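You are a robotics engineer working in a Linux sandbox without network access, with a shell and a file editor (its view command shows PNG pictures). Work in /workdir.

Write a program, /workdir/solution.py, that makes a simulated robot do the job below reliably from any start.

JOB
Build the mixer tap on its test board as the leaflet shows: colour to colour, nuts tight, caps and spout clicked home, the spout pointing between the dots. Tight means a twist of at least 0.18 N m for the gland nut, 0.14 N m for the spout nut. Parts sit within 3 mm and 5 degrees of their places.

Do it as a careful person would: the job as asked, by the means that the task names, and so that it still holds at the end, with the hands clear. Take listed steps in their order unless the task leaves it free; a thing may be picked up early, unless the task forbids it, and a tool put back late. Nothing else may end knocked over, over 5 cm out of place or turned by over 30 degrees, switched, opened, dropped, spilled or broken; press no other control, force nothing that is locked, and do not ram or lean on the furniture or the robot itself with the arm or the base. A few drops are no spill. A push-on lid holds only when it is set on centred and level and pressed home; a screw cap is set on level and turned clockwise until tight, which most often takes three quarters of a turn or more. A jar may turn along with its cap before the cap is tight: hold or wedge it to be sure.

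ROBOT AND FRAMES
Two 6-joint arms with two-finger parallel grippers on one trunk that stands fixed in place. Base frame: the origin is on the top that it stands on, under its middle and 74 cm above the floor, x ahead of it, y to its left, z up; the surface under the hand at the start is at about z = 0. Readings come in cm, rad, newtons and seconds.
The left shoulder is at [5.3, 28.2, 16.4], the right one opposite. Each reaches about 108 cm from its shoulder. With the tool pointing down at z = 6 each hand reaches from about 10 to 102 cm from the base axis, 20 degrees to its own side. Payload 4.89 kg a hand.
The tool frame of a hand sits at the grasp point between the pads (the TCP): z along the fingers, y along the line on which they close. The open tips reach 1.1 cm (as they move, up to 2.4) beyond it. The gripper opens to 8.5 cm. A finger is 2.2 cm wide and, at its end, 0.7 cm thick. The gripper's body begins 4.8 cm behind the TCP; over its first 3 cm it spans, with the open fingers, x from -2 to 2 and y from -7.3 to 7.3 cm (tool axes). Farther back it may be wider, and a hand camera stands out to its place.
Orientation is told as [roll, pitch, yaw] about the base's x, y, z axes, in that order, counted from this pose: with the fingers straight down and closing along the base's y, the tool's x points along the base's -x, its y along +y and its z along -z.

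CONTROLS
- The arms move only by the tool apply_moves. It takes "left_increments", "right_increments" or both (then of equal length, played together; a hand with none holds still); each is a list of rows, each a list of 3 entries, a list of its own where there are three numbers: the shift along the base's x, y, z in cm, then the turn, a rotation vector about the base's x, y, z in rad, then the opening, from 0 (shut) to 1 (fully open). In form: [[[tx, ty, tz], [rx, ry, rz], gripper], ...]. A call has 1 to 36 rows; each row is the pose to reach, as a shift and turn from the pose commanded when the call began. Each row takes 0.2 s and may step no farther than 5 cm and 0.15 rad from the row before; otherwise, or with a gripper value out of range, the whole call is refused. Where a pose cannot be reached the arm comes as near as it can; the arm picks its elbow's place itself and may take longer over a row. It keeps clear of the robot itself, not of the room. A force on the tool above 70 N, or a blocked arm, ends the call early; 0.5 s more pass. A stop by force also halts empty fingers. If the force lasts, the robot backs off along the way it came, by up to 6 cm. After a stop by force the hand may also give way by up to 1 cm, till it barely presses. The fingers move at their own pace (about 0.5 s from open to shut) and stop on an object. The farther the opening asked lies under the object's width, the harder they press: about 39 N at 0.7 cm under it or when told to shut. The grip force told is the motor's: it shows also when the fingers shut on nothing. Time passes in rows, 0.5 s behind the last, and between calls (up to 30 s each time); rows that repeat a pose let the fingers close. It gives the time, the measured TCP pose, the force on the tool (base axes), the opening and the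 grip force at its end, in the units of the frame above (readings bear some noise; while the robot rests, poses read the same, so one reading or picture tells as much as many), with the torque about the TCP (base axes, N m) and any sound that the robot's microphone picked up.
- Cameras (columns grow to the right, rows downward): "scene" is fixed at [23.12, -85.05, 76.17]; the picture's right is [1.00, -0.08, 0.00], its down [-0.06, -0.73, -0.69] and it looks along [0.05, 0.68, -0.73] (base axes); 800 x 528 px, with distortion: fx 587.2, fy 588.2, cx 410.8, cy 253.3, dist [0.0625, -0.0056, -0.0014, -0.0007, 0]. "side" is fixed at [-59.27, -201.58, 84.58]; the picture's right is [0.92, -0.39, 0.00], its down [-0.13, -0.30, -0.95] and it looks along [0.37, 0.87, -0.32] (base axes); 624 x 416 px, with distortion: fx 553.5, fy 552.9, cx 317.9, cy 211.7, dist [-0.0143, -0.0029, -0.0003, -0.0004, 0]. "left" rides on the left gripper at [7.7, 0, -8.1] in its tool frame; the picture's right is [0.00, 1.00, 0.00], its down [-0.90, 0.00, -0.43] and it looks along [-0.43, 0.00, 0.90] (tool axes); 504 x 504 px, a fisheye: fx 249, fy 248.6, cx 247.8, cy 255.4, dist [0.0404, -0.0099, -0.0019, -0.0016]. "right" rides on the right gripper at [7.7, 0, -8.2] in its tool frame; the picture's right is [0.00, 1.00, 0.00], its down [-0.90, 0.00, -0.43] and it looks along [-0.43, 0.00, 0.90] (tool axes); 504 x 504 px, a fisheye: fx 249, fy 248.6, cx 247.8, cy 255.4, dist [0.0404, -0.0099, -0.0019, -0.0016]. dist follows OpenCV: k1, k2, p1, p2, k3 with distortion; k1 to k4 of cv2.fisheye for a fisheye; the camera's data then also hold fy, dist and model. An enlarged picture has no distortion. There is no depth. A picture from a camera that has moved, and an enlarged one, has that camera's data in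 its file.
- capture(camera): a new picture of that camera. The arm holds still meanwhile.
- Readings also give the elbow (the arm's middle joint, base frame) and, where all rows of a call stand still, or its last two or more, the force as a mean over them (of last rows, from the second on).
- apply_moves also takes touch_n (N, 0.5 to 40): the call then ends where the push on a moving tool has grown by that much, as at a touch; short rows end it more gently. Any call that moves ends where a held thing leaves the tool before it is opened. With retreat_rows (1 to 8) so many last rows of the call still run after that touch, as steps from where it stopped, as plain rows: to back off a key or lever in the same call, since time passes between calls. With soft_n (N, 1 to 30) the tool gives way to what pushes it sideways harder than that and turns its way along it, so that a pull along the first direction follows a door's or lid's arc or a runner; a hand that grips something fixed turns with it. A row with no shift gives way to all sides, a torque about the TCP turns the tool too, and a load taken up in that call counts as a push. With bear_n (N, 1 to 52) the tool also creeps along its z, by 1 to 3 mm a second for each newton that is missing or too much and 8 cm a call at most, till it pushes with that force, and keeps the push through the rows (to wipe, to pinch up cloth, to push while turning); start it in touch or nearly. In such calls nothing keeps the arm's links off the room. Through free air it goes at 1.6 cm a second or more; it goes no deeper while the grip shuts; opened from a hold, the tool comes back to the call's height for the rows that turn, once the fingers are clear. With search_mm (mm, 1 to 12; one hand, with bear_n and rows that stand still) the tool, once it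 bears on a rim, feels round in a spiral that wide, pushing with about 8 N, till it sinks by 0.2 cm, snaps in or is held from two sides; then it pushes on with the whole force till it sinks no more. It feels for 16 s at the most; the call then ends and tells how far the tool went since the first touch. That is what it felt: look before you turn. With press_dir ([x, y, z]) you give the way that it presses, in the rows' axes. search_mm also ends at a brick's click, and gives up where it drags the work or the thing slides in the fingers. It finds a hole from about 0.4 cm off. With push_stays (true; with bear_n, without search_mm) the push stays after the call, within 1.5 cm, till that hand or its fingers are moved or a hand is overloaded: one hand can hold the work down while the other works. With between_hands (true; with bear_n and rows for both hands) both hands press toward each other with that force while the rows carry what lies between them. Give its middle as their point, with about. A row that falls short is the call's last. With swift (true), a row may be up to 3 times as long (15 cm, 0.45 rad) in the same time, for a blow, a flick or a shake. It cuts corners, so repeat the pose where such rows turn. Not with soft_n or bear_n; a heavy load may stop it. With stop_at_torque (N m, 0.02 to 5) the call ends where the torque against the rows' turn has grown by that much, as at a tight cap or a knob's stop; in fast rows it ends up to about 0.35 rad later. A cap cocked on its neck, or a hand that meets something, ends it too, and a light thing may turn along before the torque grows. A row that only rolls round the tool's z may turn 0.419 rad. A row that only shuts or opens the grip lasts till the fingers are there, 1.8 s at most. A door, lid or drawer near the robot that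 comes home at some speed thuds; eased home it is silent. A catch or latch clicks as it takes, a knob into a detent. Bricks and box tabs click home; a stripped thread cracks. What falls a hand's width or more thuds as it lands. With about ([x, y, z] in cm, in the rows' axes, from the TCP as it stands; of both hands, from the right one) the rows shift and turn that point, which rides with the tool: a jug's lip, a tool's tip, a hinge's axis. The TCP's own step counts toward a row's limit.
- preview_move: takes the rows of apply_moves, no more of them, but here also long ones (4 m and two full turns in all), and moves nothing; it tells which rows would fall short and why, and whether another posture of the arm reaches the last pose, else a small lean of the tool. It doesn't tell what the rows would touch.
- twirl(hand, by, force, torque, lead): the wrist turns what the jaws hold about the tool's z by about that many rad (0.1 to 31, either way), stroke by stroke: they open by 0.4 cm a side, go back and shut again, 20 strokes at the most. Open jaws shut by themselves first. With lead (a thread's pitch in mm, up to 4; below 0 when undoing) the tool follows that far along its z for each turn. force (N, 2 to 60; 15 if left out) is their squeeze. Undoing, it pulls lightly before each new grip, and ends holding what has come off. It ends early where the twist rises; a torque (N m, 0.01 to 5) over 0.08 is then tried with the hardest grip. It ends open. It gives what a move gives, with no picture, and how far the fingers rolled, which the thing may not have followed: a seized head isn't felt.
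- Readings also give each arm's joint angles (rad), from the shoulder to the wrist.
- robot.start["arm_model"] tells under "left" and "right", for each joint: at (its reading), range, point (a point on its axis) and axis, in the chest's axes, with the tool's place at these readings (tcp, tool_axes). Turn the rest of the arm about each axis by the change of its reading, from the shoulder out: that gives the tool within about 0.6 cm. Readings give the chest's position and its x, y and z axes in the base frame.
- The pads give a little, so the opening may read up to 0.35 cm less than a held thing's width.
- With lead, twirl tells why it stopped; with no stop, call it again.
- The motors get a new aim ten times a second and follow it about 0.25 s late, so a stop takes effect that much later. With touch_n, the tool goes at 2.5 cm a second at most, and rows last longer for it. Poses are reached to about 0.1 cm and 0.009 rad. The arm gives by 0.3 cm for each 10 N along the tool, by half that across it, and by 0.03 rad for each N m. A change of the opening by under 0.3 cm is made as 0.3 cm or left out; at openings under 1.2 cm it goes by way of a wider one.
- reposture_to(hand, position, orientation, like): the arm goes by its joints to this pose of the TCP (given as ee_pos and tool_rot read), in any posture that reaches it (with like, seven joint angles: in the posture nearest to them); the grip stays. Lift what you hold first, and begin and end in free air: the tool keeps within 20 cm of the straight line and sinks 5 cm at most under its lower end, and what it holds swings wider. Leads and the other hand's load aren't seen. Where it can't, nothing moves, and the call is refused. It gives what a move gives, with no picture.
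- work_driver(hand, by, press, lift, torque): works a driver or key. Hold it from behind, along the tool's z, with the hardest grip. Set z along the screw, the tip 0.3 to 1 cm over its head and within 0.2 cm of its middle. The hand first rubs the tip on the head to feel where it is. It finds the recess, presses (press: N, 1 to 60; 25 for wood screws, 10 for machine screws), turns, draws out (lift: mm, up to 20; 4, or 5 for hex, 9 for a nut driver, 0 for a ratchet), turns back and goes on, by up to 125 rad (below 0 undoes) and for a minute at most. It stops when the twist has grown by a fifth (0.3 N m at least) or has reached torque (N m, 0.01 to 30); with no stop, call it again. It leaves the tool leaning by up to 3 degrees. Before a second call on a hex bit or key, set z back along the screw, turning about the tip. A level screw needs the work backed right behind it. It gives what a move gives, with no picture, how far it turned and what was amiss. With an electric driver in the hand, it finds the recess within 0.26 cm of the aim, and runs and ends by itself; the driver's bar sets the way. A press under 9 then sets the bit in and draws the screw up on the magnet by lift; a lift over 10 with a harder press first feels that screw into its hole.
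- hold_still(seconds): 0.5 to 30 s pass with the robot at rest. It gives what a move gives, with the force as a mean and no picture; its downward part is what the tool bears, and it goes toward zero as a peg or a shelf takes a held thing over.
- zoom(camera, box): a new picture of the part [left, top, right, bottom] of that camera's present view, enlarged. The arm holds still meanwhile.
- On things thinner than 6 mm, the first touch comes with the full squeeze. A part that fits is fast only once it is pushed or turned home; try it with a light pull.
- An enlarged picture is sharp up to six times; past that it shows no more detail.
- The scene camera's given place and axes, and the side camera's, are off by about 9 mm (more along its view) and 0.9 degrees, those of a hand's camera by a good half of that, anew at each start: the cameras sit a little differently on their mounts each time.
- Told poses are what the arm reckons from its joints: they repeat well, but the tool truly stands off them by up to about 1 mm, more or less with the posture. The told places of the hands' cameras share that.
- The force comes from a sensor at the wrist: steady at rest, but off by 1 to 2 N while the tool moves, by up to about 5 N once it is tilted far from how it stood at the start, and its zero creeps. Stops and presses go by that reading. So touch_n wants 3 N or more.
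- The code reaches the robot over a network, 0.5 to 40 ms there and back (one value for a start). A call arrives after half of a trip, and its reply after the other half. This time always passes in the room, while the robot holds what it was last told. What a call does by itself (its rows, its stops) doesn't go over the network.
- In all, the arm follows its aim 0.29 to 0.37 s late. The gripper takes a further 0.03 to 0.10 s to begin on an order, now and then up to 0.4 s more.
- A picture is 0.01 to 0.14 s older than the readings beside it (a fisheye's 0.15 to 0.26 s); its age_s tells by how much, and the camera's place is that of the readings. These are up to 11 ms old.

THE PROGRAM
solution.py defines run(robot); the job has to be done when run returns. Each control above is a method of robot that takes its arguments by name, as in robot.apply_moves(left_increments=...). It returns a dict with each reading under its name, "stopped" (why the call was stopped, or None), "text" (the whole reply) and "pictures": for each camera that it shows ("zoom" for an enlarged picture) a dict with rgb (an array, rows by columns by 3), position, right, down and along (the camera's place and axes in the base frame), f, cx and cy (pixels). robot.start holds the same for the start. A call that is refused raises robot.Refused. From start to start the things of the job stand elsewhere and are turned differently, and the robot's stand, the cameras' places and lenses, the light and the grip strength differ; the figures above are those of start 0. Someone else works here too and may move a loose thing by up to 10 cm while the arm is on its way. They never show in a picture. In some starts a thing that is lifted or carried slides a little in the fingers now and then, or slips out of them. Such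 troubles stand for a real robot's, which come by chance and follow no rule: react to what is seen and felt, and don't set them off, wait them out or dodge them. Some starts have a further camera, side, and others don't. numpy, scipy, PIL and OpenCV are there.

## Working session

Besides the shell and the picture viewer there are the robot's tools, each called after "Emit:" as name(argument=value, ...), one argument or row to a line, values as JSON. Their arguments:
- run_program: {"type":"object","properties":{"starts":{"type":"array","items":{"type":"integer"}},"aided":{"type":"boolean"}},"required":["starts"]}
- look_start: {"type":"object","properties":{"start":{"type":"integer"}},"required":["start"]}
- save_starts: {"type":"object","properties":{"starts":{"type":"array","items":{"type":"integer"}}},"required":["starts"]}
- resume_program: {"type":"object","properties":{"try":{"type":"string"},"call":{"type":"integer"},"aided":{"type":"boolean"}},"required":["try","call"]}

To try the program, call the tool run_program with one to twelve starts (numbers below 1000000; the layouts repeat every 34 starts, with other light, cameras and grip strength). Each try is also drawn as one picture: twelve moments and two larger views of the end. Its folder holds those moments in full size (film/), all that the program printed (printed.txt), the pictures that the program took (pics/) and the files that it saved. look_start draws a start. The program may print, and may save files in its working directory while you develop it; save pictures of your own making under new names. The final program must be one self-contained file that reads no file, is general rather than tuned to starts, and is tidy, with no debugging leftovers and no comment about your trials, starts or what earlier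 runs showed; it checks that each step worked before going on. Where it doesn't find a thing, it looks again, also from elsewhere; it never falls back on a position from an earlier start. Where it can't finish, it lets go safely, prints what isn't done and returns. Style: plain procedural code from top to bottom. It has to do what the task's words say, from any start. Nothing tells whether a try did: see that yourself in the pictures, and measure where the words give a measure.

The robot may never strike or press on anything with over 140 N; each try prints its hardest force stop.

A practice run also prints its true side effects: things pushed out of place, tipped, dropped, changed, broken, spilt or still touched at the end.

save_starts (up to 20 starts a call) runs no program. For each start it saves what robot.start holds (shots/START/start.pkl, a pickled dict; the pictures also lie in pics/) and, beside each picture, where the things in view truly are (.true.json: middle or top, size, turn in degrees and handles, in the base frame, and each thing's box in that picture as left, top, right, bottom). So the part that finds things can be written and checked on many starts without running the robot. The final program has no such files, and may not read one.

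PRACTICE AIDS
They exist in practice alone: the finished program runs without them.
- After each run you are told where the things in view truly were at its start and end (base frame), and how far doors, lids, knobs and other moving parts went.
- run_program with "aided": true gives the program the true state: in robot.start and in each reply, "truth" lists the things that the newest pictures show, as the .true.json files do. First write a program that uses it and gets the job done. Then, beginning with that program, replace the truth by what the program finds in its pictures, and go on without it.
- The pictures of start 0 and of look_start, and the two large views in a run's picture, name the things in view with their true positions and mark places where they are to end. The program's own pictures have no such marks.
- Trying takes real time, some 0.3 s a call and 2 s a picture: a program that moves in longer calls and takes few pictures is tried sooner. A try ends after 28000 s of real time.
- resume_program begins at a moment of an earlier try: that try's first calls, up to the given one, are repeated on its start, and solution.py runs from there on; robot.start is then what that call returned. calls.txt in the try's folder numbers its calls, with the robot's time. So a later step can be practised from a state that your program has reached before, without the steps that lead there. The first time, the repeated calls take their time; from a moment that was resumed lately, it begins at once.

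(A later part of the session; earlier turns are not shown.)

Emit:
run_program(
  starts=[234,113,114,115,116,117,119,120,122,123,124,125],
)

```text
start 234: the program ran to its end; ended at 2522 s after 1223 calls; force stops 0; side effects: none; picture: runs/074_start234/film.png
truly, at the start (base frame, cm): mixer body middle [2.8, 22.4, 3.1], turned -114.0 degrees; wall rose middle [34.0, -23.2, 0.8], turned 130.0 degrees; union seal middle [25.8, -50.4, 0.4], turned 106.0 degrees; red cartridge middle [17.7, -60.9, 3.5], turned -28.0 degrees; valve cover middle [27.2, -11.2, 1.0], turned -9.0 degrees; cross lever middle [25.3, -33.8, 0.9], turned 69.0 degrees; wall rose middle [-9.2, -54.9, 0.8], turned -66.0 degrees; union seal middle [26.8, -70.0, 0.4], turned 137.0 degrees; blue cartridge middle [35.6, -16.0, 3.5], turned -16.0 degrees; valve cover middle [32.1, 10.7, 1.0], turned 177.0 degrees; cross lever middle [36.0, -62.5, 0.9], turned -116.0 degrees; spout bush middle [10.0, -59.2, 1.6], turned -173.0 degrees; spout ring middle [3.6, -26.2, 0.4], turned -14.0 degrees; gland nut middle [12.1, 1.1, 0.7], turned -119.0 degrees; red index cap middle [20.3, -1.4, 0.6], turned -85.0 degrees; gland nut middle [20.5, 6.6, 0.7], turned -107.0 degrees
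truly, at the end (base frame, cm): mixer body middle [16.5, -20.0, 6.7], turned -91.0 degrees; wall rose middle [16.5, -12.6, 2.6], turned 116.0 degrees; union seal middle [16.5, -27.5, 5.4], turned 165.0 degrees; red cartridge middle [16.6, -12.5, 10.5], turned -33.0 degrees; valve cover middle [16.5, -12.5, 10.5], turned -24.0 degrees; cross lever middle [16.4, -27.5, 12.4], turned 90.0 degrees; wall rose middle [16.5, -27.6, 2.6], turned -20.0 degrees; union seal middle [16.6, -12.5, 5.4], turned -101.0 degrees; blue cartridge middle [16.5, -27.5, 10.5], turned -32.0 degrees; valve cover middle [16.5, -27.5, 10.5], turned -124.0 degrees; cross lever middle [16.6, -12.6, 12.4], turned -90.0 degrees; spout bush middle [16.5, -20.0, 9.0], turned -44.0 degrees; spout ring middle [16.5, -20.0, 10.2], turned -138.0 degrees; gland nut middle [16.4, -27.5, 9.9], turned -25.0 degrees; red index cap middle [16.6, -12.5, 14.0], turned -70.0 degrees; gland nut middle [16.6, -12.5, 9.9], turned -120.0 degrees
The tap is built.

start 113: the program ran to its end; ended at 1719 s after 912 calls; force stops 0; side effects: none; picture: runs/074_start113/film.png
truly, at the start (base frame, cm): mixer body middle [21.0, 42.2, 3.1], turned 117.0 degrees; wall rose middle [51.4, -2.0, 0.8], turned -85.0 degrees; union seal middle [29.1, -21.4, 0.4], turned 97.0 degrees; red cartridge middle [26.9, -40.8, 3.5], turned 30.0 degrees; valve cover middle [51.0, 26.0, 1.0], turned 60.0 degrees; cross lever middle [41.5, 0.7, 0.9], turned -79.0 degrees; wall rose middle [13.9, -24.7, 0.8], turned -140.0 degrees; union seal middle [34.4, -24.6, 0.4], turned 76.0 degrees; blue cartridge middle [40.2, -33.3, 3.5], turned -112.0 degrees; valve cover middle [47.5, 5.9, 1.0], turned -91.0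 degrees; cross lever middle [39.1, -16.2, 0.9], turned 88.0 degrees; spout bush middle [50.7, -17.1, 1.6], turned -65.0 degrees; spout ring middle [45.5, -27.4, 0.4], turned 60.0 degrees; gland nut middle [40.1, 14.7, 0.7], turned -67.0 degrees; red index cap middle [37.7, 30.6, 0.6], turned -65.0 degrees; gland nut middle [23.2, 23.7, 0.7], turned -65.0 degrees
truly, at the end (base frame, cm): mixer body middle [31.5, 5.0, 6.7], turned -89.0 degrees; wall rose middle [31.5, -2.5, 2.6], turned -115.0 degrees; union seal middle [31.5, 12.5, 5.4], turned 110.0 degrees; red cartridge middle [31.4, 12.5, 10.5], turned 75.0 degrees; valve cover middle [31.6, -2.4, 10.5], turned 76.0 degrees; cross lever middle [31.6, -2.5, 12.4], turned -90.0 degrees; wall rose middle [31.5, 12.5, 2.6], turned -96.0 degrees; union seal middle [31.5, -2.5, 5.4], turned 93.0 degrees; blue cartridge middle [31.6, -2.5, 10.5], turned -67.0 degrees; valve cover middle [31.4, 12.5, 10.5], turned -76.0 degrees; cross lever middle [31.4, 12.4, 12.4], turned 90.0 degrees; spout bush middle [31.5, 5.0, 9.0], turned -35.0 degrees; spout ring middle [31.5, 5.1, 10.2], turned 103.0 degrees; gland nut middle [31.6, -2.5, 9.9], turned 148.0 degrees; red index cap middle [31.4, 12.5, 14.0], turned -65.0 degrees; gland nut middle [31.4, 12.5, 9.9], turned -92.0 degrees
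The tap is built.

start 114: the program ran to its end; ended at 1881 s after 919 calls; force stops 0; side effects: none; picture: runs/074_start114/film.png
truly, at the start (base frame, cm): mixer body middle [18.4, 25.7, 3.1], turned -87.0 degrees; wall rose middle [36.4, -16.0, 0.8], turned 9.0 degrees; union seal middle [28.8, -13.4, 0.4], turned 58.0 degrees; red cartridge middle [41.8, -23.6, 3.5], turned 69.0 degrees; valve cover middle [26.6, 53.4, 1.0], turned 55.0 degrees; cross lever middle [28.4, -5.4, 0.9], turned 151.0 degrees; wall rose middle [10.0, -24.6, 0.8], turned 177.0 degrees; union seal middle [45.0, -2.6, 0.4], turned 82.0 degrees; blue cartridge middle [24.6, -33.4, 3.5], turned 154.0 degrees; valve cover middle [39.4, 24.9, 1.0], turned -78.0 degrees; cross lever middle [48.0, 21.1, 0.9], turned 110.0 degrees; spout bush middle [46.6, -9.6, 1.6], turned 23.0 degrees; spout ring middle [16.0, 5.0, 0.4], turned -23.0 degrees; gland nut middle [29.1, 37.1, 0.7], turned -88.0 degrees; red index cap middle [43.3, 37.4, 0.6], turned -90.0 degrees; gland nut middle [37.1, 33.4, 0.7], turned -76.0 degrees
truly, at the end (base frame, cm): mixer body middle [31.5, 15.0, 6.7], turned -90.0 degrees; wall rose middle [31.5, 7.5, 2.6], turned 24.0 degrees; union seal middle [31.5, 22.5, 5.4], turned 101.0 degrees; red cartridge middle [31.5, 22.5, 10.5], turned 114.0 degrees; valve cover middle [31.6, 7.4, 10.5], turned -35.0 degrees; cross lever middle [31.6, 7.4, 12.4], turned 90.0 degrees; wall rose middle [31.5, 22.5, 2.6], turned -123.0 degrees; union seal middle [31.5, 7.5, 5.4], turned 97.0 degrees; blue cartridge middle [31.6, 7.4, 10.5], turned -177.0 degrees; valve cover middle [31.5, 22.4, 10.5], turned 177.0 degrees; cross lever middle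 [31.5, 22.5, 12.4], turned 90.0 degrees; spout bush middle [31.5, 15.0, 9.0], turned 54.0 degrees; spout ring middle [31.5, 15.0, 10.2], turned -21.0 degrees; gland nut middle [31.6, 7.5, 9.9], turned -117.0 degrees; red index cap middle [31.5, 22.5, 14.0], turned -120.0 degrees; gland nut middle [31.4, 22.5, 9.9], turned -118.0 degrees
The tap is built.

start 115: the program ran to its end; ended at 1975 s after 1049 calls; force stops 0; side effects: none; picture: runs/074_start115/film.png
truly, at the start (base frame, cm): mixer body middle [14.4, 26.4, 3.1], turned -158.0 degrees; wall rose middle [22.7, 7.9, 0.8], turned -158.0 degrees; union seal middle [47.9, 0.1, 0.4], turned 140.0 degrees; red cartridge middle [38.0, 0.9, 3.5], turned 131.0 degrees; valve cover middle [48.0, 38.2, 1.0], turned -4.0 degrees; cross lever middle [44.1, 27.6, 0.9], turned -15.0 degrees; wall rose middle [34.8, -15.2, 0.8], turned -97.0 degrees; union seal middle [45.8, -12.9, 0.4], turned -139.0 degrees; blue cartridge middle [30.6, -8.5, 3.5], turned -62.0 degrees; valve cover middle [36.2, 52.6, 1.0], turned -100.0 degrees; cross lever middle [55.0, -23.9, 0.9], turned -18.0 degrees; spout bush middle [13.6, -33.7, 1.6], turned -86.0 degrees; spout ring middle [42.2, -35.3, 0.4], turned 101.0 degrees; gland nut middle [23.7, 39.4, 0.7], turned -60.0 degrees; red index cap middle [33.3, 38.1, 0.6], turned -95.0 degrees; gland nut middle [23.0, 47.3, 0.7], turned -20.0 degrees
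truly, at the end (base frame, cm): mixer body middle [31.5, 15.0, 6.7], turned -89.0 degrees; wall rose middle [31.5, 7.5, 2.6], turned 172.0 degrees; union seal middle [31.5, 7.4, 5.4], turned 140.0 degrees; red cartridge middle [31.5, 22.5, 10.5], turned 177.0 degrees; valve cover middle [31.5, 22.5, 10.5], turned -49.0 degrees; cross lever middle [31.7, 7.6, 12.4], turned -90.0 degrees; wall rose middle [31.5, 22.5, 2.6], turned -82.0 degrees; union seal middle [31.6, 22.5, 5.4], turned -110.0 degrees; blue cartridge middle [31.6, 7.6, 10.5], turned -47.0 degrees; valve cover middle [31.6, 7.5, 10.5], turned 170.0 degrees; cross lever middle [31.5, 22.6, 12.4], turned -90.0 degrees; spout bush middle [31.6, 15.0, 9.0], turned -2.0 degrees; spout ring middle [31.6, 15.0, 10.2], turned 149.0 degrees; gland nut middle [31.4, 22.5, 9.9], turned -89.0 degrees; red index cap middle [31.5, 22.5, 14.0], turned -106.0 degrees; gland nut middle [31.6, 7.5, 9.9], turned -123.0 degrees
The spout bush has slipped from the fingers; looking for it.
The spout bush has slipped from the fingers; looking for it.
The tap is built.

start 116: the program ran to its end; ended at 2427 s after 1216 calls; force stops 0; side effects: none; picture: runs/074_start116/film.png
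truly, at the start (base frame, cm): mixer body middle [21.7, 30.4, 3.1], turned -116.0 degrees; wall rose middle [47.4, 0.4, 0.8], turned -177.0 degrees; union seal middle [34.9, -26.5, 0.4], turned 83.0 degrees; red cartridge middle [19.6, 10.1, 3.5], turned 158.0 degrees; valve cover middle [44.0, 34.7, 1.0], turned 173.0 degrees; cross lever middle [13.1, -13.3, 0.9], turned -48.0 degrees; wall rose middle [12.5, 0.6, 0.8], turned 167.0 degrees; union seal middle [50.5, -16.9, 0.4], turned 174.0 degrees; blue cartridge middle [18.9, -15.3, 3.5], turned -4.0 degrees; valve cover middle [39.3, 7.2, 1.0], turned -118.0 degrees; cross lever middle [44.8, -37.0, 0.9], turned -18.0 degrees; spout bush middle [15.6, -26.2, 1.6], turned 55.0 degrees; spout ring middle [21.0, -35.1, 0.4], turned 157.0 degrees; gland nut middle [34.8, 26.0, 0.7], turned -95.0 degrees; red index cap middle [40.4, 29.3, 0.6], turned -117.0 degrees; gland nut middle [34.1, 34.5, 0.7], turned -83.0 degrees
truly, at the end (base frame, cm): mixer body middle [31.6, 5.0, 6.7], turned -90.0 degrees; wall rose middle [31.5, 12.5, 2.6], turned 168.0 degrees; union seal middle [31.6, 12.5, 5.4], turned 112.0 degrees; red cartridge middle [31.6, 12.6, 10.5], turned 158.0 degrees; valve cover middle [31.6, 12.5, 10.5], turned 121.0 degrees; cross lever middle [31.5, -2.5, 12.4], turned -90.0 degrees; wall rose middle [31.5, -2.5, 2.6], turned -87.0 degrees; union seal middle [31.5, -2.5, 5.4], turned 179.0 degrees; blue cartridge middle [31.5, -2.5, 10.5], turned 122.0 degrees; valve cover middle [31.6, -2.5, 10.5], turned -7.0 degrees; cross lever middle [31.5, 12.6, 12.4], turned 90.0 degrees; spout bush middle [31.6, 5.0, 9.0], turned 85.0 degrees; spout ring middle [31.6, 5.0, 10.2], turned -105.0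 degrees; gland nut middle [31.6, 12.5, 9.9], turned 178.0 degrees; red index cap middle [31.6, 12.6, 14.0], turned -116.0 degrees; gland nut middle [31.6, -2.5, 9.9], turned -136.0 degrees
The cartridge has slipped from the fingers; looking for it.
The gland nut has slipped from the fingers; looking for it.
The cross lever has slipped from the fingers; looking for it.
The spout has slipped from the fingers; looking for it.
The tap is built.

start 117: the program ran to its end; ended at 1856 s after 921 calls; force stops 0; side effects: none; picture: runs/074_start117/film.png
truly, at the start (base frame, cm): mixer body middle [13.6, 27.3, 3.1], turned -138.0 degrees; wall rose middle [21.9, -5.1, 0.8], turned -22.0 degrees; union seal middle [16.9, -21.9, 0.4], turned -104.0 degrees; red cartridge middle [22.9, -38.1, 3.5], turned 73.0 degrees; valve cover middle [22.3, 7.0, 1.0], turned 61.0 degrees; cross lever middle [59.4, -36.2, 0.9], turned 78.0 degrees; wall rose middle [39.3, -27.8, 0.8], turned -95.0 degrees; blue cartridge middle [43.1, -6.4, 3.5], turned -113.0 degrees; valve cover middle [34.8, 34.2, 1.0], turned 93.0 degrees; cross lever middle [42.1, 0.9, 0.9], turned 62.0 degrees; spout bush middle [18.4, -41.5, 1.6], turned -108.0 degrees; spout ring middle [23.5, -32.1, 0.4], turned 59.0 degrees; gland nut middle [35.0, 17.7, 0.7], turned -20.0 degrees; red index cap middle [44.3, 21.9, 0.6], turned -121.0 degrees; gland nut middle [34.2, 25.1, 0.7], turned -100.0 degrees; blue index cap middle [42.5, 13.4, 0.6], turned 97.0 degrees
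truly, at the end (base frame, cm): mixer body middle [31.5, 0.0, 6.7], turned -90.0 degrees; wall rose middle [31.5, -7.5, 2.6], turned -67.0 degrees; union seal middle [31.5, 7.5, 5.4], turned -77.0 degrees; red cartridge middle [31.6, 7.5, 10.5], turned 103.0 degrees; valve cover middle [31.4, -7.5, 10.5], turned 17.0 degrees; cross lever middle [31.5, -7.5, 12.4], turned 90.0 degrees; wall rose middle [31.5, 7.5, 2.6], turned -80.0 degrees; blue cartridge middle [31.5, -7.5, 10.5], turned -114.0 degrees; valve cover middle [31.6, 7.5, 10.5], turned 18.0 degrees; cross lever middle [31.6, 7.5, 12.4], turned 90.0 degrees; spout bush middle [31.5, 0.0, 9.0], turned 27.0 degrees; spout ring middle [31.5, 0.0, 10.2], turned 44.0 degrees; gland nut middle [31.4, -7.5, 9.9], turned 31.0 degrees; red index cap middle [31.6, 7.5, 14.0], turned -121.0 degrees; gland nut middle [31.6, 7.5, 9.9], turned -81.0 degrees; blue index cap middle [31.5, -7.5, 14.0], turned 172.0 degrees
The tap is built.

start 119: the program ran to its end; ended at 2044 s after 1075 calls; force stops 0; side effects: none; picture: runs/074_start119/film.png
truly, at the start (base frame, cm): mixer body middle [50.3, 41.0, 3.1], turned 12.0 degrees; wall rose middle [12.1, -27.5, 0.8], turned -133.0 degrees; union seal middle [38.6, -12.9, 0.4], turned 156.0 degrees; red cartridge middle [34.5, -19.8, 3.5], turned -23.0 degrees; valve cover middle [47.9, 22.9, 1.0], turned -69.0 degrees; cross lever middle [39.8, 15.4, 0.9], turned 86.0 degrees; wall rose middle [20.2, -44.4, 0.8], turned -88.0 degrees; union seal middle [55.2, -15.6, 0.4], turned 52.0 degrees; blue cartridge middle [20.4, -5.7, 3.5], turned 80.0 degrees; valve cover middle [49.0, 11.2, 1.0], turned -36.0 degrees; cross lever middle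 [52.7, -25.7, 0.9], turned -173.0 degrees; spout bush middle [34.1, -14.5, 1.6], turned 180.0 degrees; spout ring middle [23.3, -14.0, 0.4], turned -163.0 degrees; gland nut middle [25.7, 24.5, 0.7], turned -45.0 degrees; red index cap middle [37.5, 34.1, 0.6], turned -100.0 degrees; gland nut middle [27.4, 31.4, 0.7], turned 91.0 degrees
truly, at the end (base frame, cm): mixer body middle [31.5, 5.0, 6.7], turned -91.0 degrees; wall rose middle [31.5, 12.5, 2.6], turned -88.0 degrees; union seal middle [31.6, 12.5, 5.4], turned 110.0 degrees; red cartridge middle [31.6, 12.5, 10.5], turned 21.0 degrees; valve cover middle [31.6, 12.5, 10.5], turned -39.0 degrees; cross lever middle [31.5, -2.5, 12.4], turned 90.0 degrees; wall rose middle [31.6, -2.5, 2.6], turned 18.0 degrees; union seal middle [31.5, -2.6, 5.4], turned 83.0 degrees; blue cartridge middle [31.5, -2.5, 10.5], turned 94.0 degrees; valve cover middle [31.4, -2.6, 10.5], turned 9.0 degrees; cross lever middle [31.6, 12.5, 12.4], turned -90.0 degrees; spout bush middle [31.6, 5.0, 9.0], turned -150.0 degrees; spout ring middle [31.5, 5.0, 10.2], turned -152.0 degrees; gland nut middle [31.4, -2.5, 9.9], turned -20.0 degrees; red index cap middle [31.6, 12.5, 14.0], turned -100.0 degrees; gland nut middle [31.6, 12.5, 9.9], turned 60.0 degrees
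The tap is built.

start 120: the program ran to its end; ended at 2304 s after 1224 calls; force stops 0; side effects: none; picture: runs/074_start120/film.png
truly, at the start (base frame, cm): mixer body middle [48.8, 27.8, 3.1], turned 77.0 degrees; wall rose middle [44.4, -27.6, 0.8], turned -150.0 degrees; union seal middle [19.6, -3.6, 0.4], turned 9.0 degrees; red cartridge middle [41.6, -3.4, 3.5], turned 2.0 degrees; valve cover middle [20.2, 38.5, 1.0], turned -67.0 degrees; cross lever middle [46.2, 12.2, 0.9], turned 132.0 degrees; wall rose middle [23.0, -12.6, 0.8], turned -4.0 degrees; union seal middle [28.9, -38.2, 0.4], turned -31.0 degrees; blue cartridge middle [38.6, -46.1, 3.5], turned 55.0 degrees; valve cover middle [13.6, 25.1, 1.0], turned 93.0 degrees; cross lever middle [30.0, -24.6, 0.9], turned 89.0 degrees; spout bush middle [36.4, -14.3, 1.6], turned 108.0 degrees; spout ring middle [53.9, -28.0, 0.4], turned -65.0 degrees; gland nut middle [32.5, 23.5, 0.7], turned -98.0 degrees; red index cap middle [37.2, 35.7, 0.6], turned -73.0 degrees; gland nut middle [27.9, 35.5, 0.7], turned -54.0 degrees
truly, at the end (base frame, cm): mixer body middle [31.5, 5.0, 6.7], turned -91.0 degrees; wall rose middle [31.5, 12.5, 2.6], turned -120.0 degrees; union seal middle [31.5, -2.5, 5.4], turned 80.0 degrees; red cartridge middle [31.6, 12.6, 10.5], turned 16.0 degrees; valve cover middle [31.4, -2.4, 10.5], turned -157.0 degrees; cross lever middle [31.5, 12.5, 12.4], turned 90.0 degrees; wall rose middle [31.5, -2.5, 2.6], turned 70.0 degrees; union seal middle [31.6, 12.5, 5.4], turned 14.0 degrees; blue cartridge middle [31.4, -2.5, 10.5], turned 125.0 degrees; valve cover middle [31.6, 12.5, 10.5], turned 78.0 degrees; cross lever middle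 [31.5, -2.5, 12.4], turned 89.0 degrees; spout bush middle [31.6, 5.0, 9.0], turned -57.0 degrees; spout ring middle [31.5, 5.0, 10.2], turned -55.0 degrees; gland nut middle [31.4, -2.5, 9.9], turned -111.0 degrees; red index cap middle [31.6, 12.6, 14.0], turned -74.0 degrees; gland nut middle [31.6, 12.5, 9.9], turned -26.0 degrees
The spout bush has slipped from the fingers; looking for it.
The spout bush has slipped from the fingers; looking for it.
The cross lever has slipped from the fingers; looking for it.
The tap is built.

start 122: the program ran to its end; ended at 1897 s after 963 calls; force stops 1, the hardest at 70 N; side effects: none; picture: runs/074_start122/film.png
truly, at the start (base frame, cm): mixer body middle [12.6, 18.7, 3.1], turned -65.0 degrees; wall rose middle [39.3, -15.0, 0.8], turned -70.0 degrees; union seal middle [17.6, -35.2, 0.4], turned -93.0 degrees; red cartridge middle [38.6, -1.3, 3.5], turned -90.0 degrees; valve cover middle [35.7, 42.0, 1.0], turned 174.0 degrees; cross lever middle [4.6, -12.2, 0.9], turned 99.0 degrees; wall rose middle [36.7, -44.5, 0.8], turned 99.0 degrees; union seal middle [11.6, -31.5, 0.4], turned -69.0 degrees; blue cartridge middle [26.0, -53.0, 3.5], turned 12.0 degrees; valve cover middle [52.2, 21.8, 1.0], turned 160.0 degrees; cross lever middle [30.2, -25.1, 0.9], turned -7.0 degrees; spout bush middle [34.3, -33.9, 1.6], turned -76.0 degrees; spout ring middle [42.5, -31.2, 0.4], turned -145.0 degrees; gland nut middle [31.2, -1.7, 0.7], turned -146.0 degrees; red index cap middle [39.2, 6.9, 0.6], turned -60.0 degrees; gland nut middle [26.2, 20.7, 0.7], turned -92.0 degrees
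truly, at the end (base frame, cm): mixer body middle [21.5, -10.1, 6.7], turned -90.0 degrees; wall rose middle [21.5, -2.6, 2.6], turned -85.0 degrees; union seal middle [21.5, -2.5, 5.4], turned -18.0 degrees; red cartridge middle [21.5, -2.6, 10.5], turned -106.0 degrees; valve cover middle [21.4, -17.5, 10.5], turned -111.0 degrees; cross lever middle [21.5, -17.5, 12.4], turned 90.0 degrees; wall rose middle [21.5, -17.5, 2.6], turned 99.0 degrees; union seal middle [21.6, -17.5, 5.4], turned -24.0 degrees; blue cartridge middle [21.5, -17.5, 10.5], turned 72.0 degrees; valve cover middle [21.5, -2.6, 10.5], turned 137.0 degrees; cross lever middle [21.5, -2.7, 12.4], turned 90.0 degrees; spout bush middle [21.5, -10.0, 9.0], turned -17.0 degrees; spout ring middle [21.5, -10.1, 10.2], turned 1.0 degrees; gland nut middle [21.4, -17.6, 9.9], turned 147.0 degrees; red index cap middle [21.5, -2.6, 14.0], turned -45.0 degrees; gland nut middle [21.5, -2.6, 9.9], turned -150.0 degrees
The valve cover has slipped from the fingers; looking for it.
The tap is built.

start 123: the program ran to its end; ended at 1786 s after 908 calls; force stops 0; side effects: none; picture: runs/074_start123/film.png
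truly, at the start (base frame, cm): mixer body middle [16.9, 16.6, 3.1], turned -60.0 degrees; wall rose middle [26.2, -39.4, 0.8], turned -89.0 degrees; union seal middle [34.5, -38.4, 0.4], turned -111.0 degrees; red cartridge middle [44.1, -31.5, 3.5], turned -133.0 degrees; valve cover middle [34.3, 5.8, 1.0], turned 86.0 degrees; cross lever middle [9.0, -10.5, 0.9], turned -58.0 degrees; wall rose middle [42.5, -25.1, 0.8], turned -173.0 degrees; union seal middle [20.2, -24.5, 0.4], turned -35.0 degrees; blue cartridge middle [14.4, -3.7, 3.5], turned -143.0 degrees; valve cover middle [13.5, 31.6, 1.0], turned 131.0 degrees; cross lever middle [15.2, -34.6, 0.9], turned 92.0 degrees; spout bush middle [43.2, -13.4, 1.6], turned 151.0 degrees; spout ring middle [34.8, -28.0, 0.4], turned 53.0 degrees; gland nut middle [27.5, 15.7, 0.7], turned -90.0 degrees; red index cap middle [43.6, 19.5, 0.6], turned 110.0 degrees; gland nut middle [28.3, 24.3, 0.7], turned -89.0 degrees
truly, at the end (base frame, cm): mixer body middle [26.5, -5.0, 6.7], turned -91.0 degrees; wall rose middle [26.5, -12.5, 2.6], turned -73.0 degrees; union seal middle [26.6, 2.5, 5.4], turned -95.0 degrees; red cartridge middle [26.6, 2.5, 10.5], turned -88.0 degrees; valve cover middle [26.6, 2.5, 10.5], turned -50.0 degrees; cross lever middle [26.5, 2.5, 12.4], turned -90.0 degrees; wall rose middle [26.5, 2.5, 2.6], turned 172.0 degrees; union seal middle [26.5, -12.5, 5.4], turned -20.0 degrees; blue cartridge middle [26.4, -12.5, 10.5], turned 126.0 degrees; valve cover middle [26.4, -12.5, 10.5], turned 41.0 degrees; cross lever middle [26.4, -12.5, 12.4], turned 90.0 degrees; spout bush middle [26.5, -5.0, 9.0], turned 166.0 degrees; spout ring middle [26.5, -5.0, 10.2], turned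 75.0 degrees; gland nut middle [26.4, -12.5, 9.9], turned -116.0 degrees; red index cap middle [26.6, 2.5, 14.0], turned 80.0 degrees; gland nut middle [26.6, 2.5, 9.9], turned -101.0 degrees
The tap is built.

start 124: the program ran to its end; ended at 1860 s after 928 calls; force stops 0; side effects: none; picture: runs/074_start124/film.png
truly, at the start (base frame, cm): mixer body middle [19.3, 18.7, 3.1], turned 80.0 degrees; wall rose middle [21.9, 3.4, 0.8], turned 46.0 degrees; union seal middle [34.5, -21.6, 0.4], turned 71.0 degrees; red cartridge middle [41.7, -3.5, 3.5], turned -142.0 degrees; valve cover middle [49.1, 51.8, 1.0], turned -152.0 degrees; cross lever middle [50.1, -27.0, 0.9], turned 123.0 degrees; wall rose middle [8.0, -21.9, 0.8], turned -159.0 degrees; union seal middle [21.8, -8.1, 0.4], turned -147.0 degrees; blue cartridge middle [26.8, -29.2, 3.5], turned -95.0 degrees; valve cover middle [15.9, 51.8, 1.0], turned 33.0 degrees; cross lever middle [34.1, -14.2, 0.9], turned 158.0 degrees; spout bush middle [34.2, -4.6, 1.6], turned -147.0 degrees; spout ring middle [50.4, -7.2, 0.4], turned 70.0 degrees; gland nut middle [25.8, 39.4, 0.7], turned -82.0 degrees; red index cap middle [46.9, 35.7, 0.6], turned -81.0 degrees; gland nut middle [32.5, 41.3, 0.7], turned -54.0 degrees
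truly, at the end (base frame, cm): mixer body middle [31.5, 15.0, 6.7], turned -90.0 degrees; wall rose middle [31.5, 7.5, 2.6], turned 17.0 degrees; union seal middle [31.5, 7.5, 5.4], turned 89.0 degrees; red cartridge middle [31.5, 22.5, 10.5], turned -126.0 degrees; valve cover middle [31.5, 22.6, 10.5], turned 122.0 degrees; cross lever middle [31.6, 22.5, 12.4], turned 91.0 degrees; wall rose middle [31.5, 22.5, 2.6], turned -96.0 degrees; union seal middle [31.5, 22.5, 5.4], turned -102.0 degrees; blue cartridge middle [31.6, 7.5, 10.5], turned -66.0 degrees; valve cover middle [31.6, 7.6, 10.5], turned 112.0 degrees; cross lever middle [31.6, 7.5, 12.4], turned 90.0 degrees; spout bush middle [31.6, 15.1, 9.0], turned -176.0 degrees; spout ring middle [31.6, 15.1, 10.2], turned 98.0 degrees; gland nut middle [31.6, 7.5, 9.9], turned -103.0 degrees; red index cap middle [31.5, 22.5, 14.0], turned -110.0 degrees; gland nut middle [31.5, 22.5, 9.9], turned -99.0 degrees
The tap is built.

start 125: the program ran to its end; ended at 1949 s after 935 calls; force stops 0; side effects: none; picture: runs/074_start125/film.png
truly, at the start (base frame, cm): mixer body middle [13.4, 21.8, 3.1], turned 111.0 degrees; wall rose middle [55.3, -34.3, 0.8], turned 33.0 degrees; union seal middle [42.6, -29.3, 0.4], turned 170.0 degrees; red cartridge middle [17.5, -43.4, 3.5], turned 137.0 degrees; valve cover middle [55.2, 25.4, 1.0], turned -153.0 degrees; cross lever middle [34.3, -26.1, 0.9], turned -61.0 degrees; wall rose middle [13.6, -16.0, 0.8], turned 80.0 degrees; union seal middle [18.0, -34.1, 0.4], turned 151.0 degrees; blue cartridge middle [29.4, -49.6, 3.5], turned -117.0 degrees; valve cover middle [48.1, 17.5, 1.0], turned 89.0 degrees; cross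 lever middle [33.9, -38.4, 0.9], turned -114.0 degrees; spout bush middle [45.0, -21.7, 1.6], turned -155.0 degrees; spout ring middle [15.9, -28.7, 0.4], turned -42.0 degrees; gland nut middle [22.8, 4.1, 0.7], turned -97.0 degrees; red index cap middle [34.1, 20.5, 0.6], turned -87.0 degrees; gland nut middle [25.6, 23.8, 0.7], turned -95.0 degrees
truly, at the end (base frame, cm): mixer body middle [31.6, -5.0, 6.7], turned -90.0 degrees; wall rose middle [31.6, -12.5, 2.6], turned -27.0 degrees; union seal middle [31.5, 2.5, 5.4], turned -177.0 degrees; valve cover middle [31.5, 2.5, 10.5], turned -154.0 degrees; cross lever middle [31.5, 2.5, 12.4], turned -90.0 degrees; wall rose middle [31.5, 2.5, 2.6], turned 110.0 degrees; union seal middle [31.5, -12.5, 5.4], turned -150.0 degrees; valve cover middle [31.5, -12.5, 10.5], turned 89.0 degrees; cross lever middle [31.6, -12.4, 12.4], turned -91.0 degrees; spout bush middle [31.6, -5.0, 9.0], turned -125.0 degrees; spout ring middle [31.6, -5.0, 10.2], turned -72.0 degrees; gland nut middle [31.6, -12.5, 9.9], turned -83.0 degrees; red index cap middle [31.5, 2.4, 14.0], turned -118.0 degrees; gland nut middle [31.6, 2.5, 9.9], turned -122.0 degrees; blue index cap middle [31.6, -12.5, 14.0], turned -101.0 degrees; spout nut middle [31.6, -5.0, 10.2], turned 166.0 degrees
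The tap is built.
```

```bash
cd /workdir && cat dev/ends.py; python dev/ends.py 074 234 113 114 115 116 117 119 120 122 123 124 125; ls runs/074_start116/film
```

```text
# ends.py run starts... -> pics/m.jpg with the last two zooms of each run
import sys,glob,os,cv2,numpy as np
ims=[];w=250
for s in sys.argv[2:]:
    fs=sorted((int(os.path.basename(f).split('_')[0]),f) for f in glob.glob(f'/workdir/runs/{sys.argv[1]}_start{s}/pics/*.png'))
    for n,f in fs[-2:]:
        im=cv2.resize(cv2.imread(f),(w,w),interpolation=cv2.INTER_AREA); cv2.putText(im,s,(3,16),0,0.6,(0,0,255),2); ims.append(im)
while len(ims)%6: ims.append(0*ims[0])
cv2.imwrite('/workdir/pics/m.jpg',np.vstack([np.hstack(ims[i:i+6]) for i in range(0,len(ims),6)]),[1,92])
00_0s.png
01_45s.png
02_108s.png
03_182s.png
04_319s.png
05_492s.png
06_760s.png
07_938s.png
08_1220s.png
09_1525s.png
10_1987s.png
11_2427s.png
```

View /workdir/pics/m.jpg

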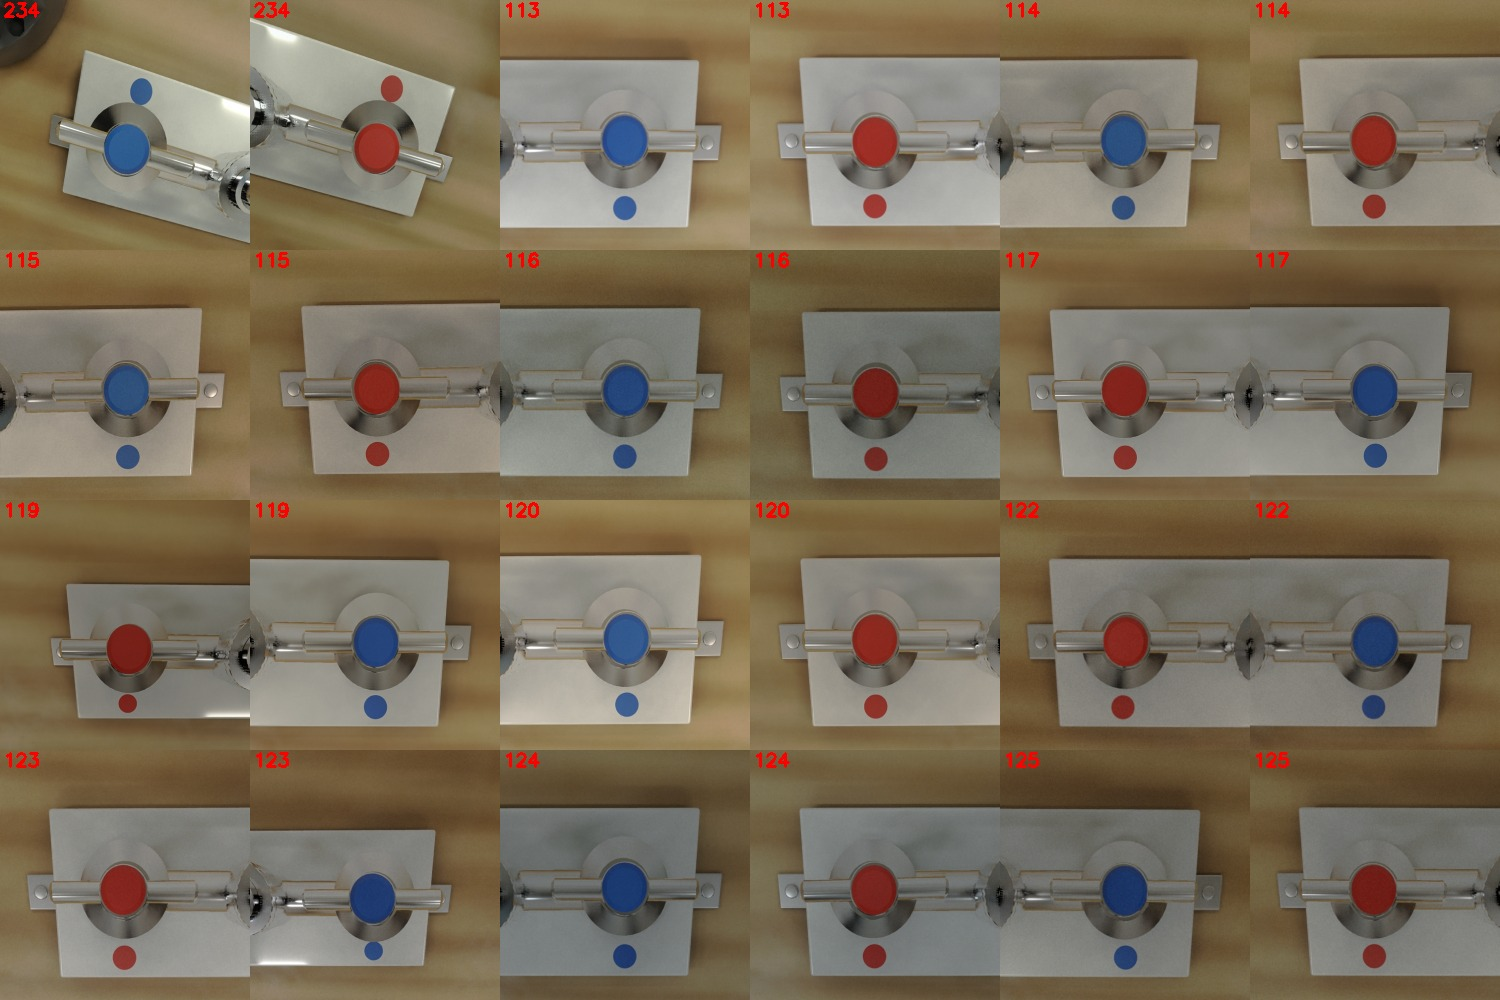

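View /workdir/runs/074_start116/film.png

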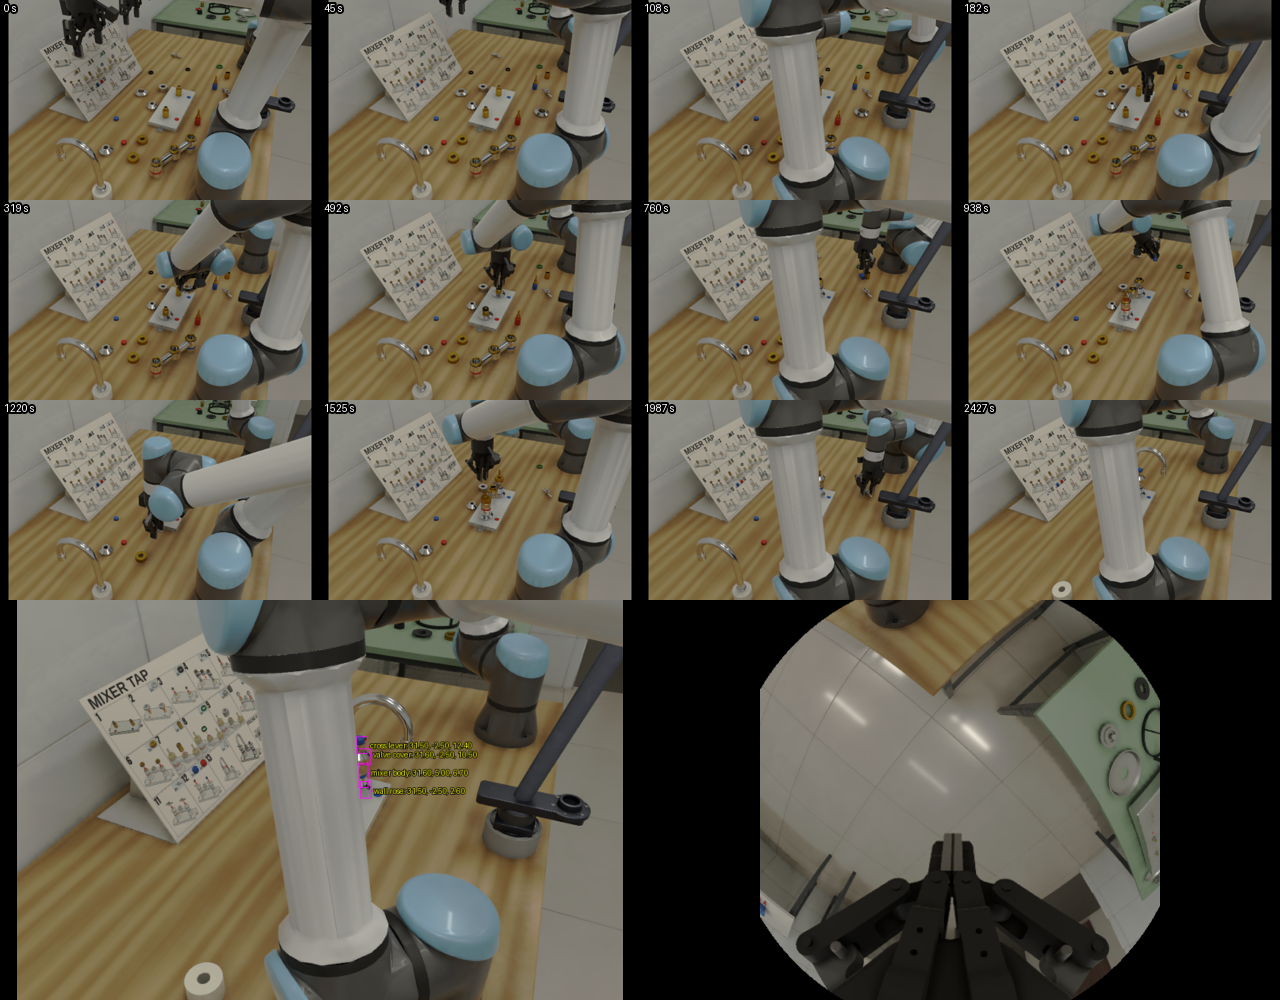

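```bash
cd /workdir && sed 's/fs\[-2:\]/fs[-4:-2]/' dev/ends.py > dev/ends2.py && python dev/ends2.py 074 234 113 114 115 116 117 119 120 122 123 124 125; cmp solution.py runs/074_start125/solution.py && echo same; grep -n "open(\|pickle\|truth\|import \|print(" solution.py; grep -n -i "start [0-9]\|trial\b\|earlier run\|debug\|TODO" solution.py; grep -n -i "stop" runs/074_start122/calls.txt | head -5
```

```text
same
6:import re
7:from collections import namedtuple
8:from itertools import islice, product
10:import cv2
11:import numpy as np
12:from scipy.optimize import least_squares
13:from scipy.spatial.distance import cdist
14:from scipy.spatial.transform import Rotation
1448:        print(f"The {thing['kind']} has slipped from the fingers; looking for it.")
2059:        print("Not fitted:", ", ".join(kind for kind, _, _ in STEPS[done:]))
2061:        print("The tap is built.")
315:    return pose[0], max(trials, key=lambda trial: trial[0], default=pose)[1]
1387:    return max(trials, key=lambda trial: trial[0])
```

View /workdir/pics/m.jpg

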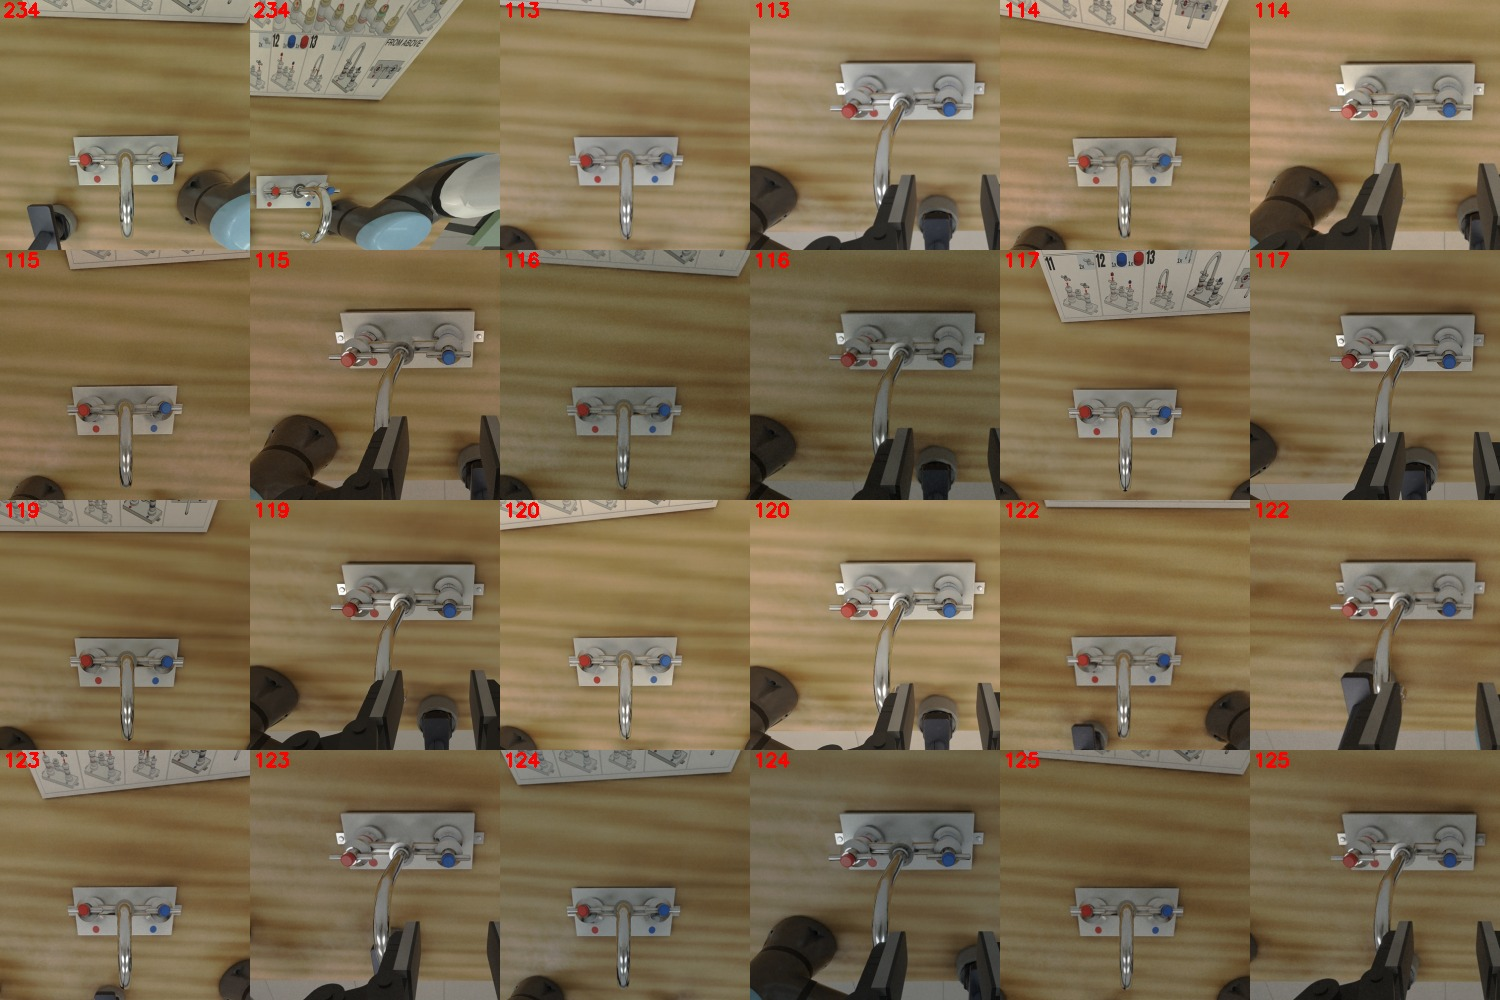

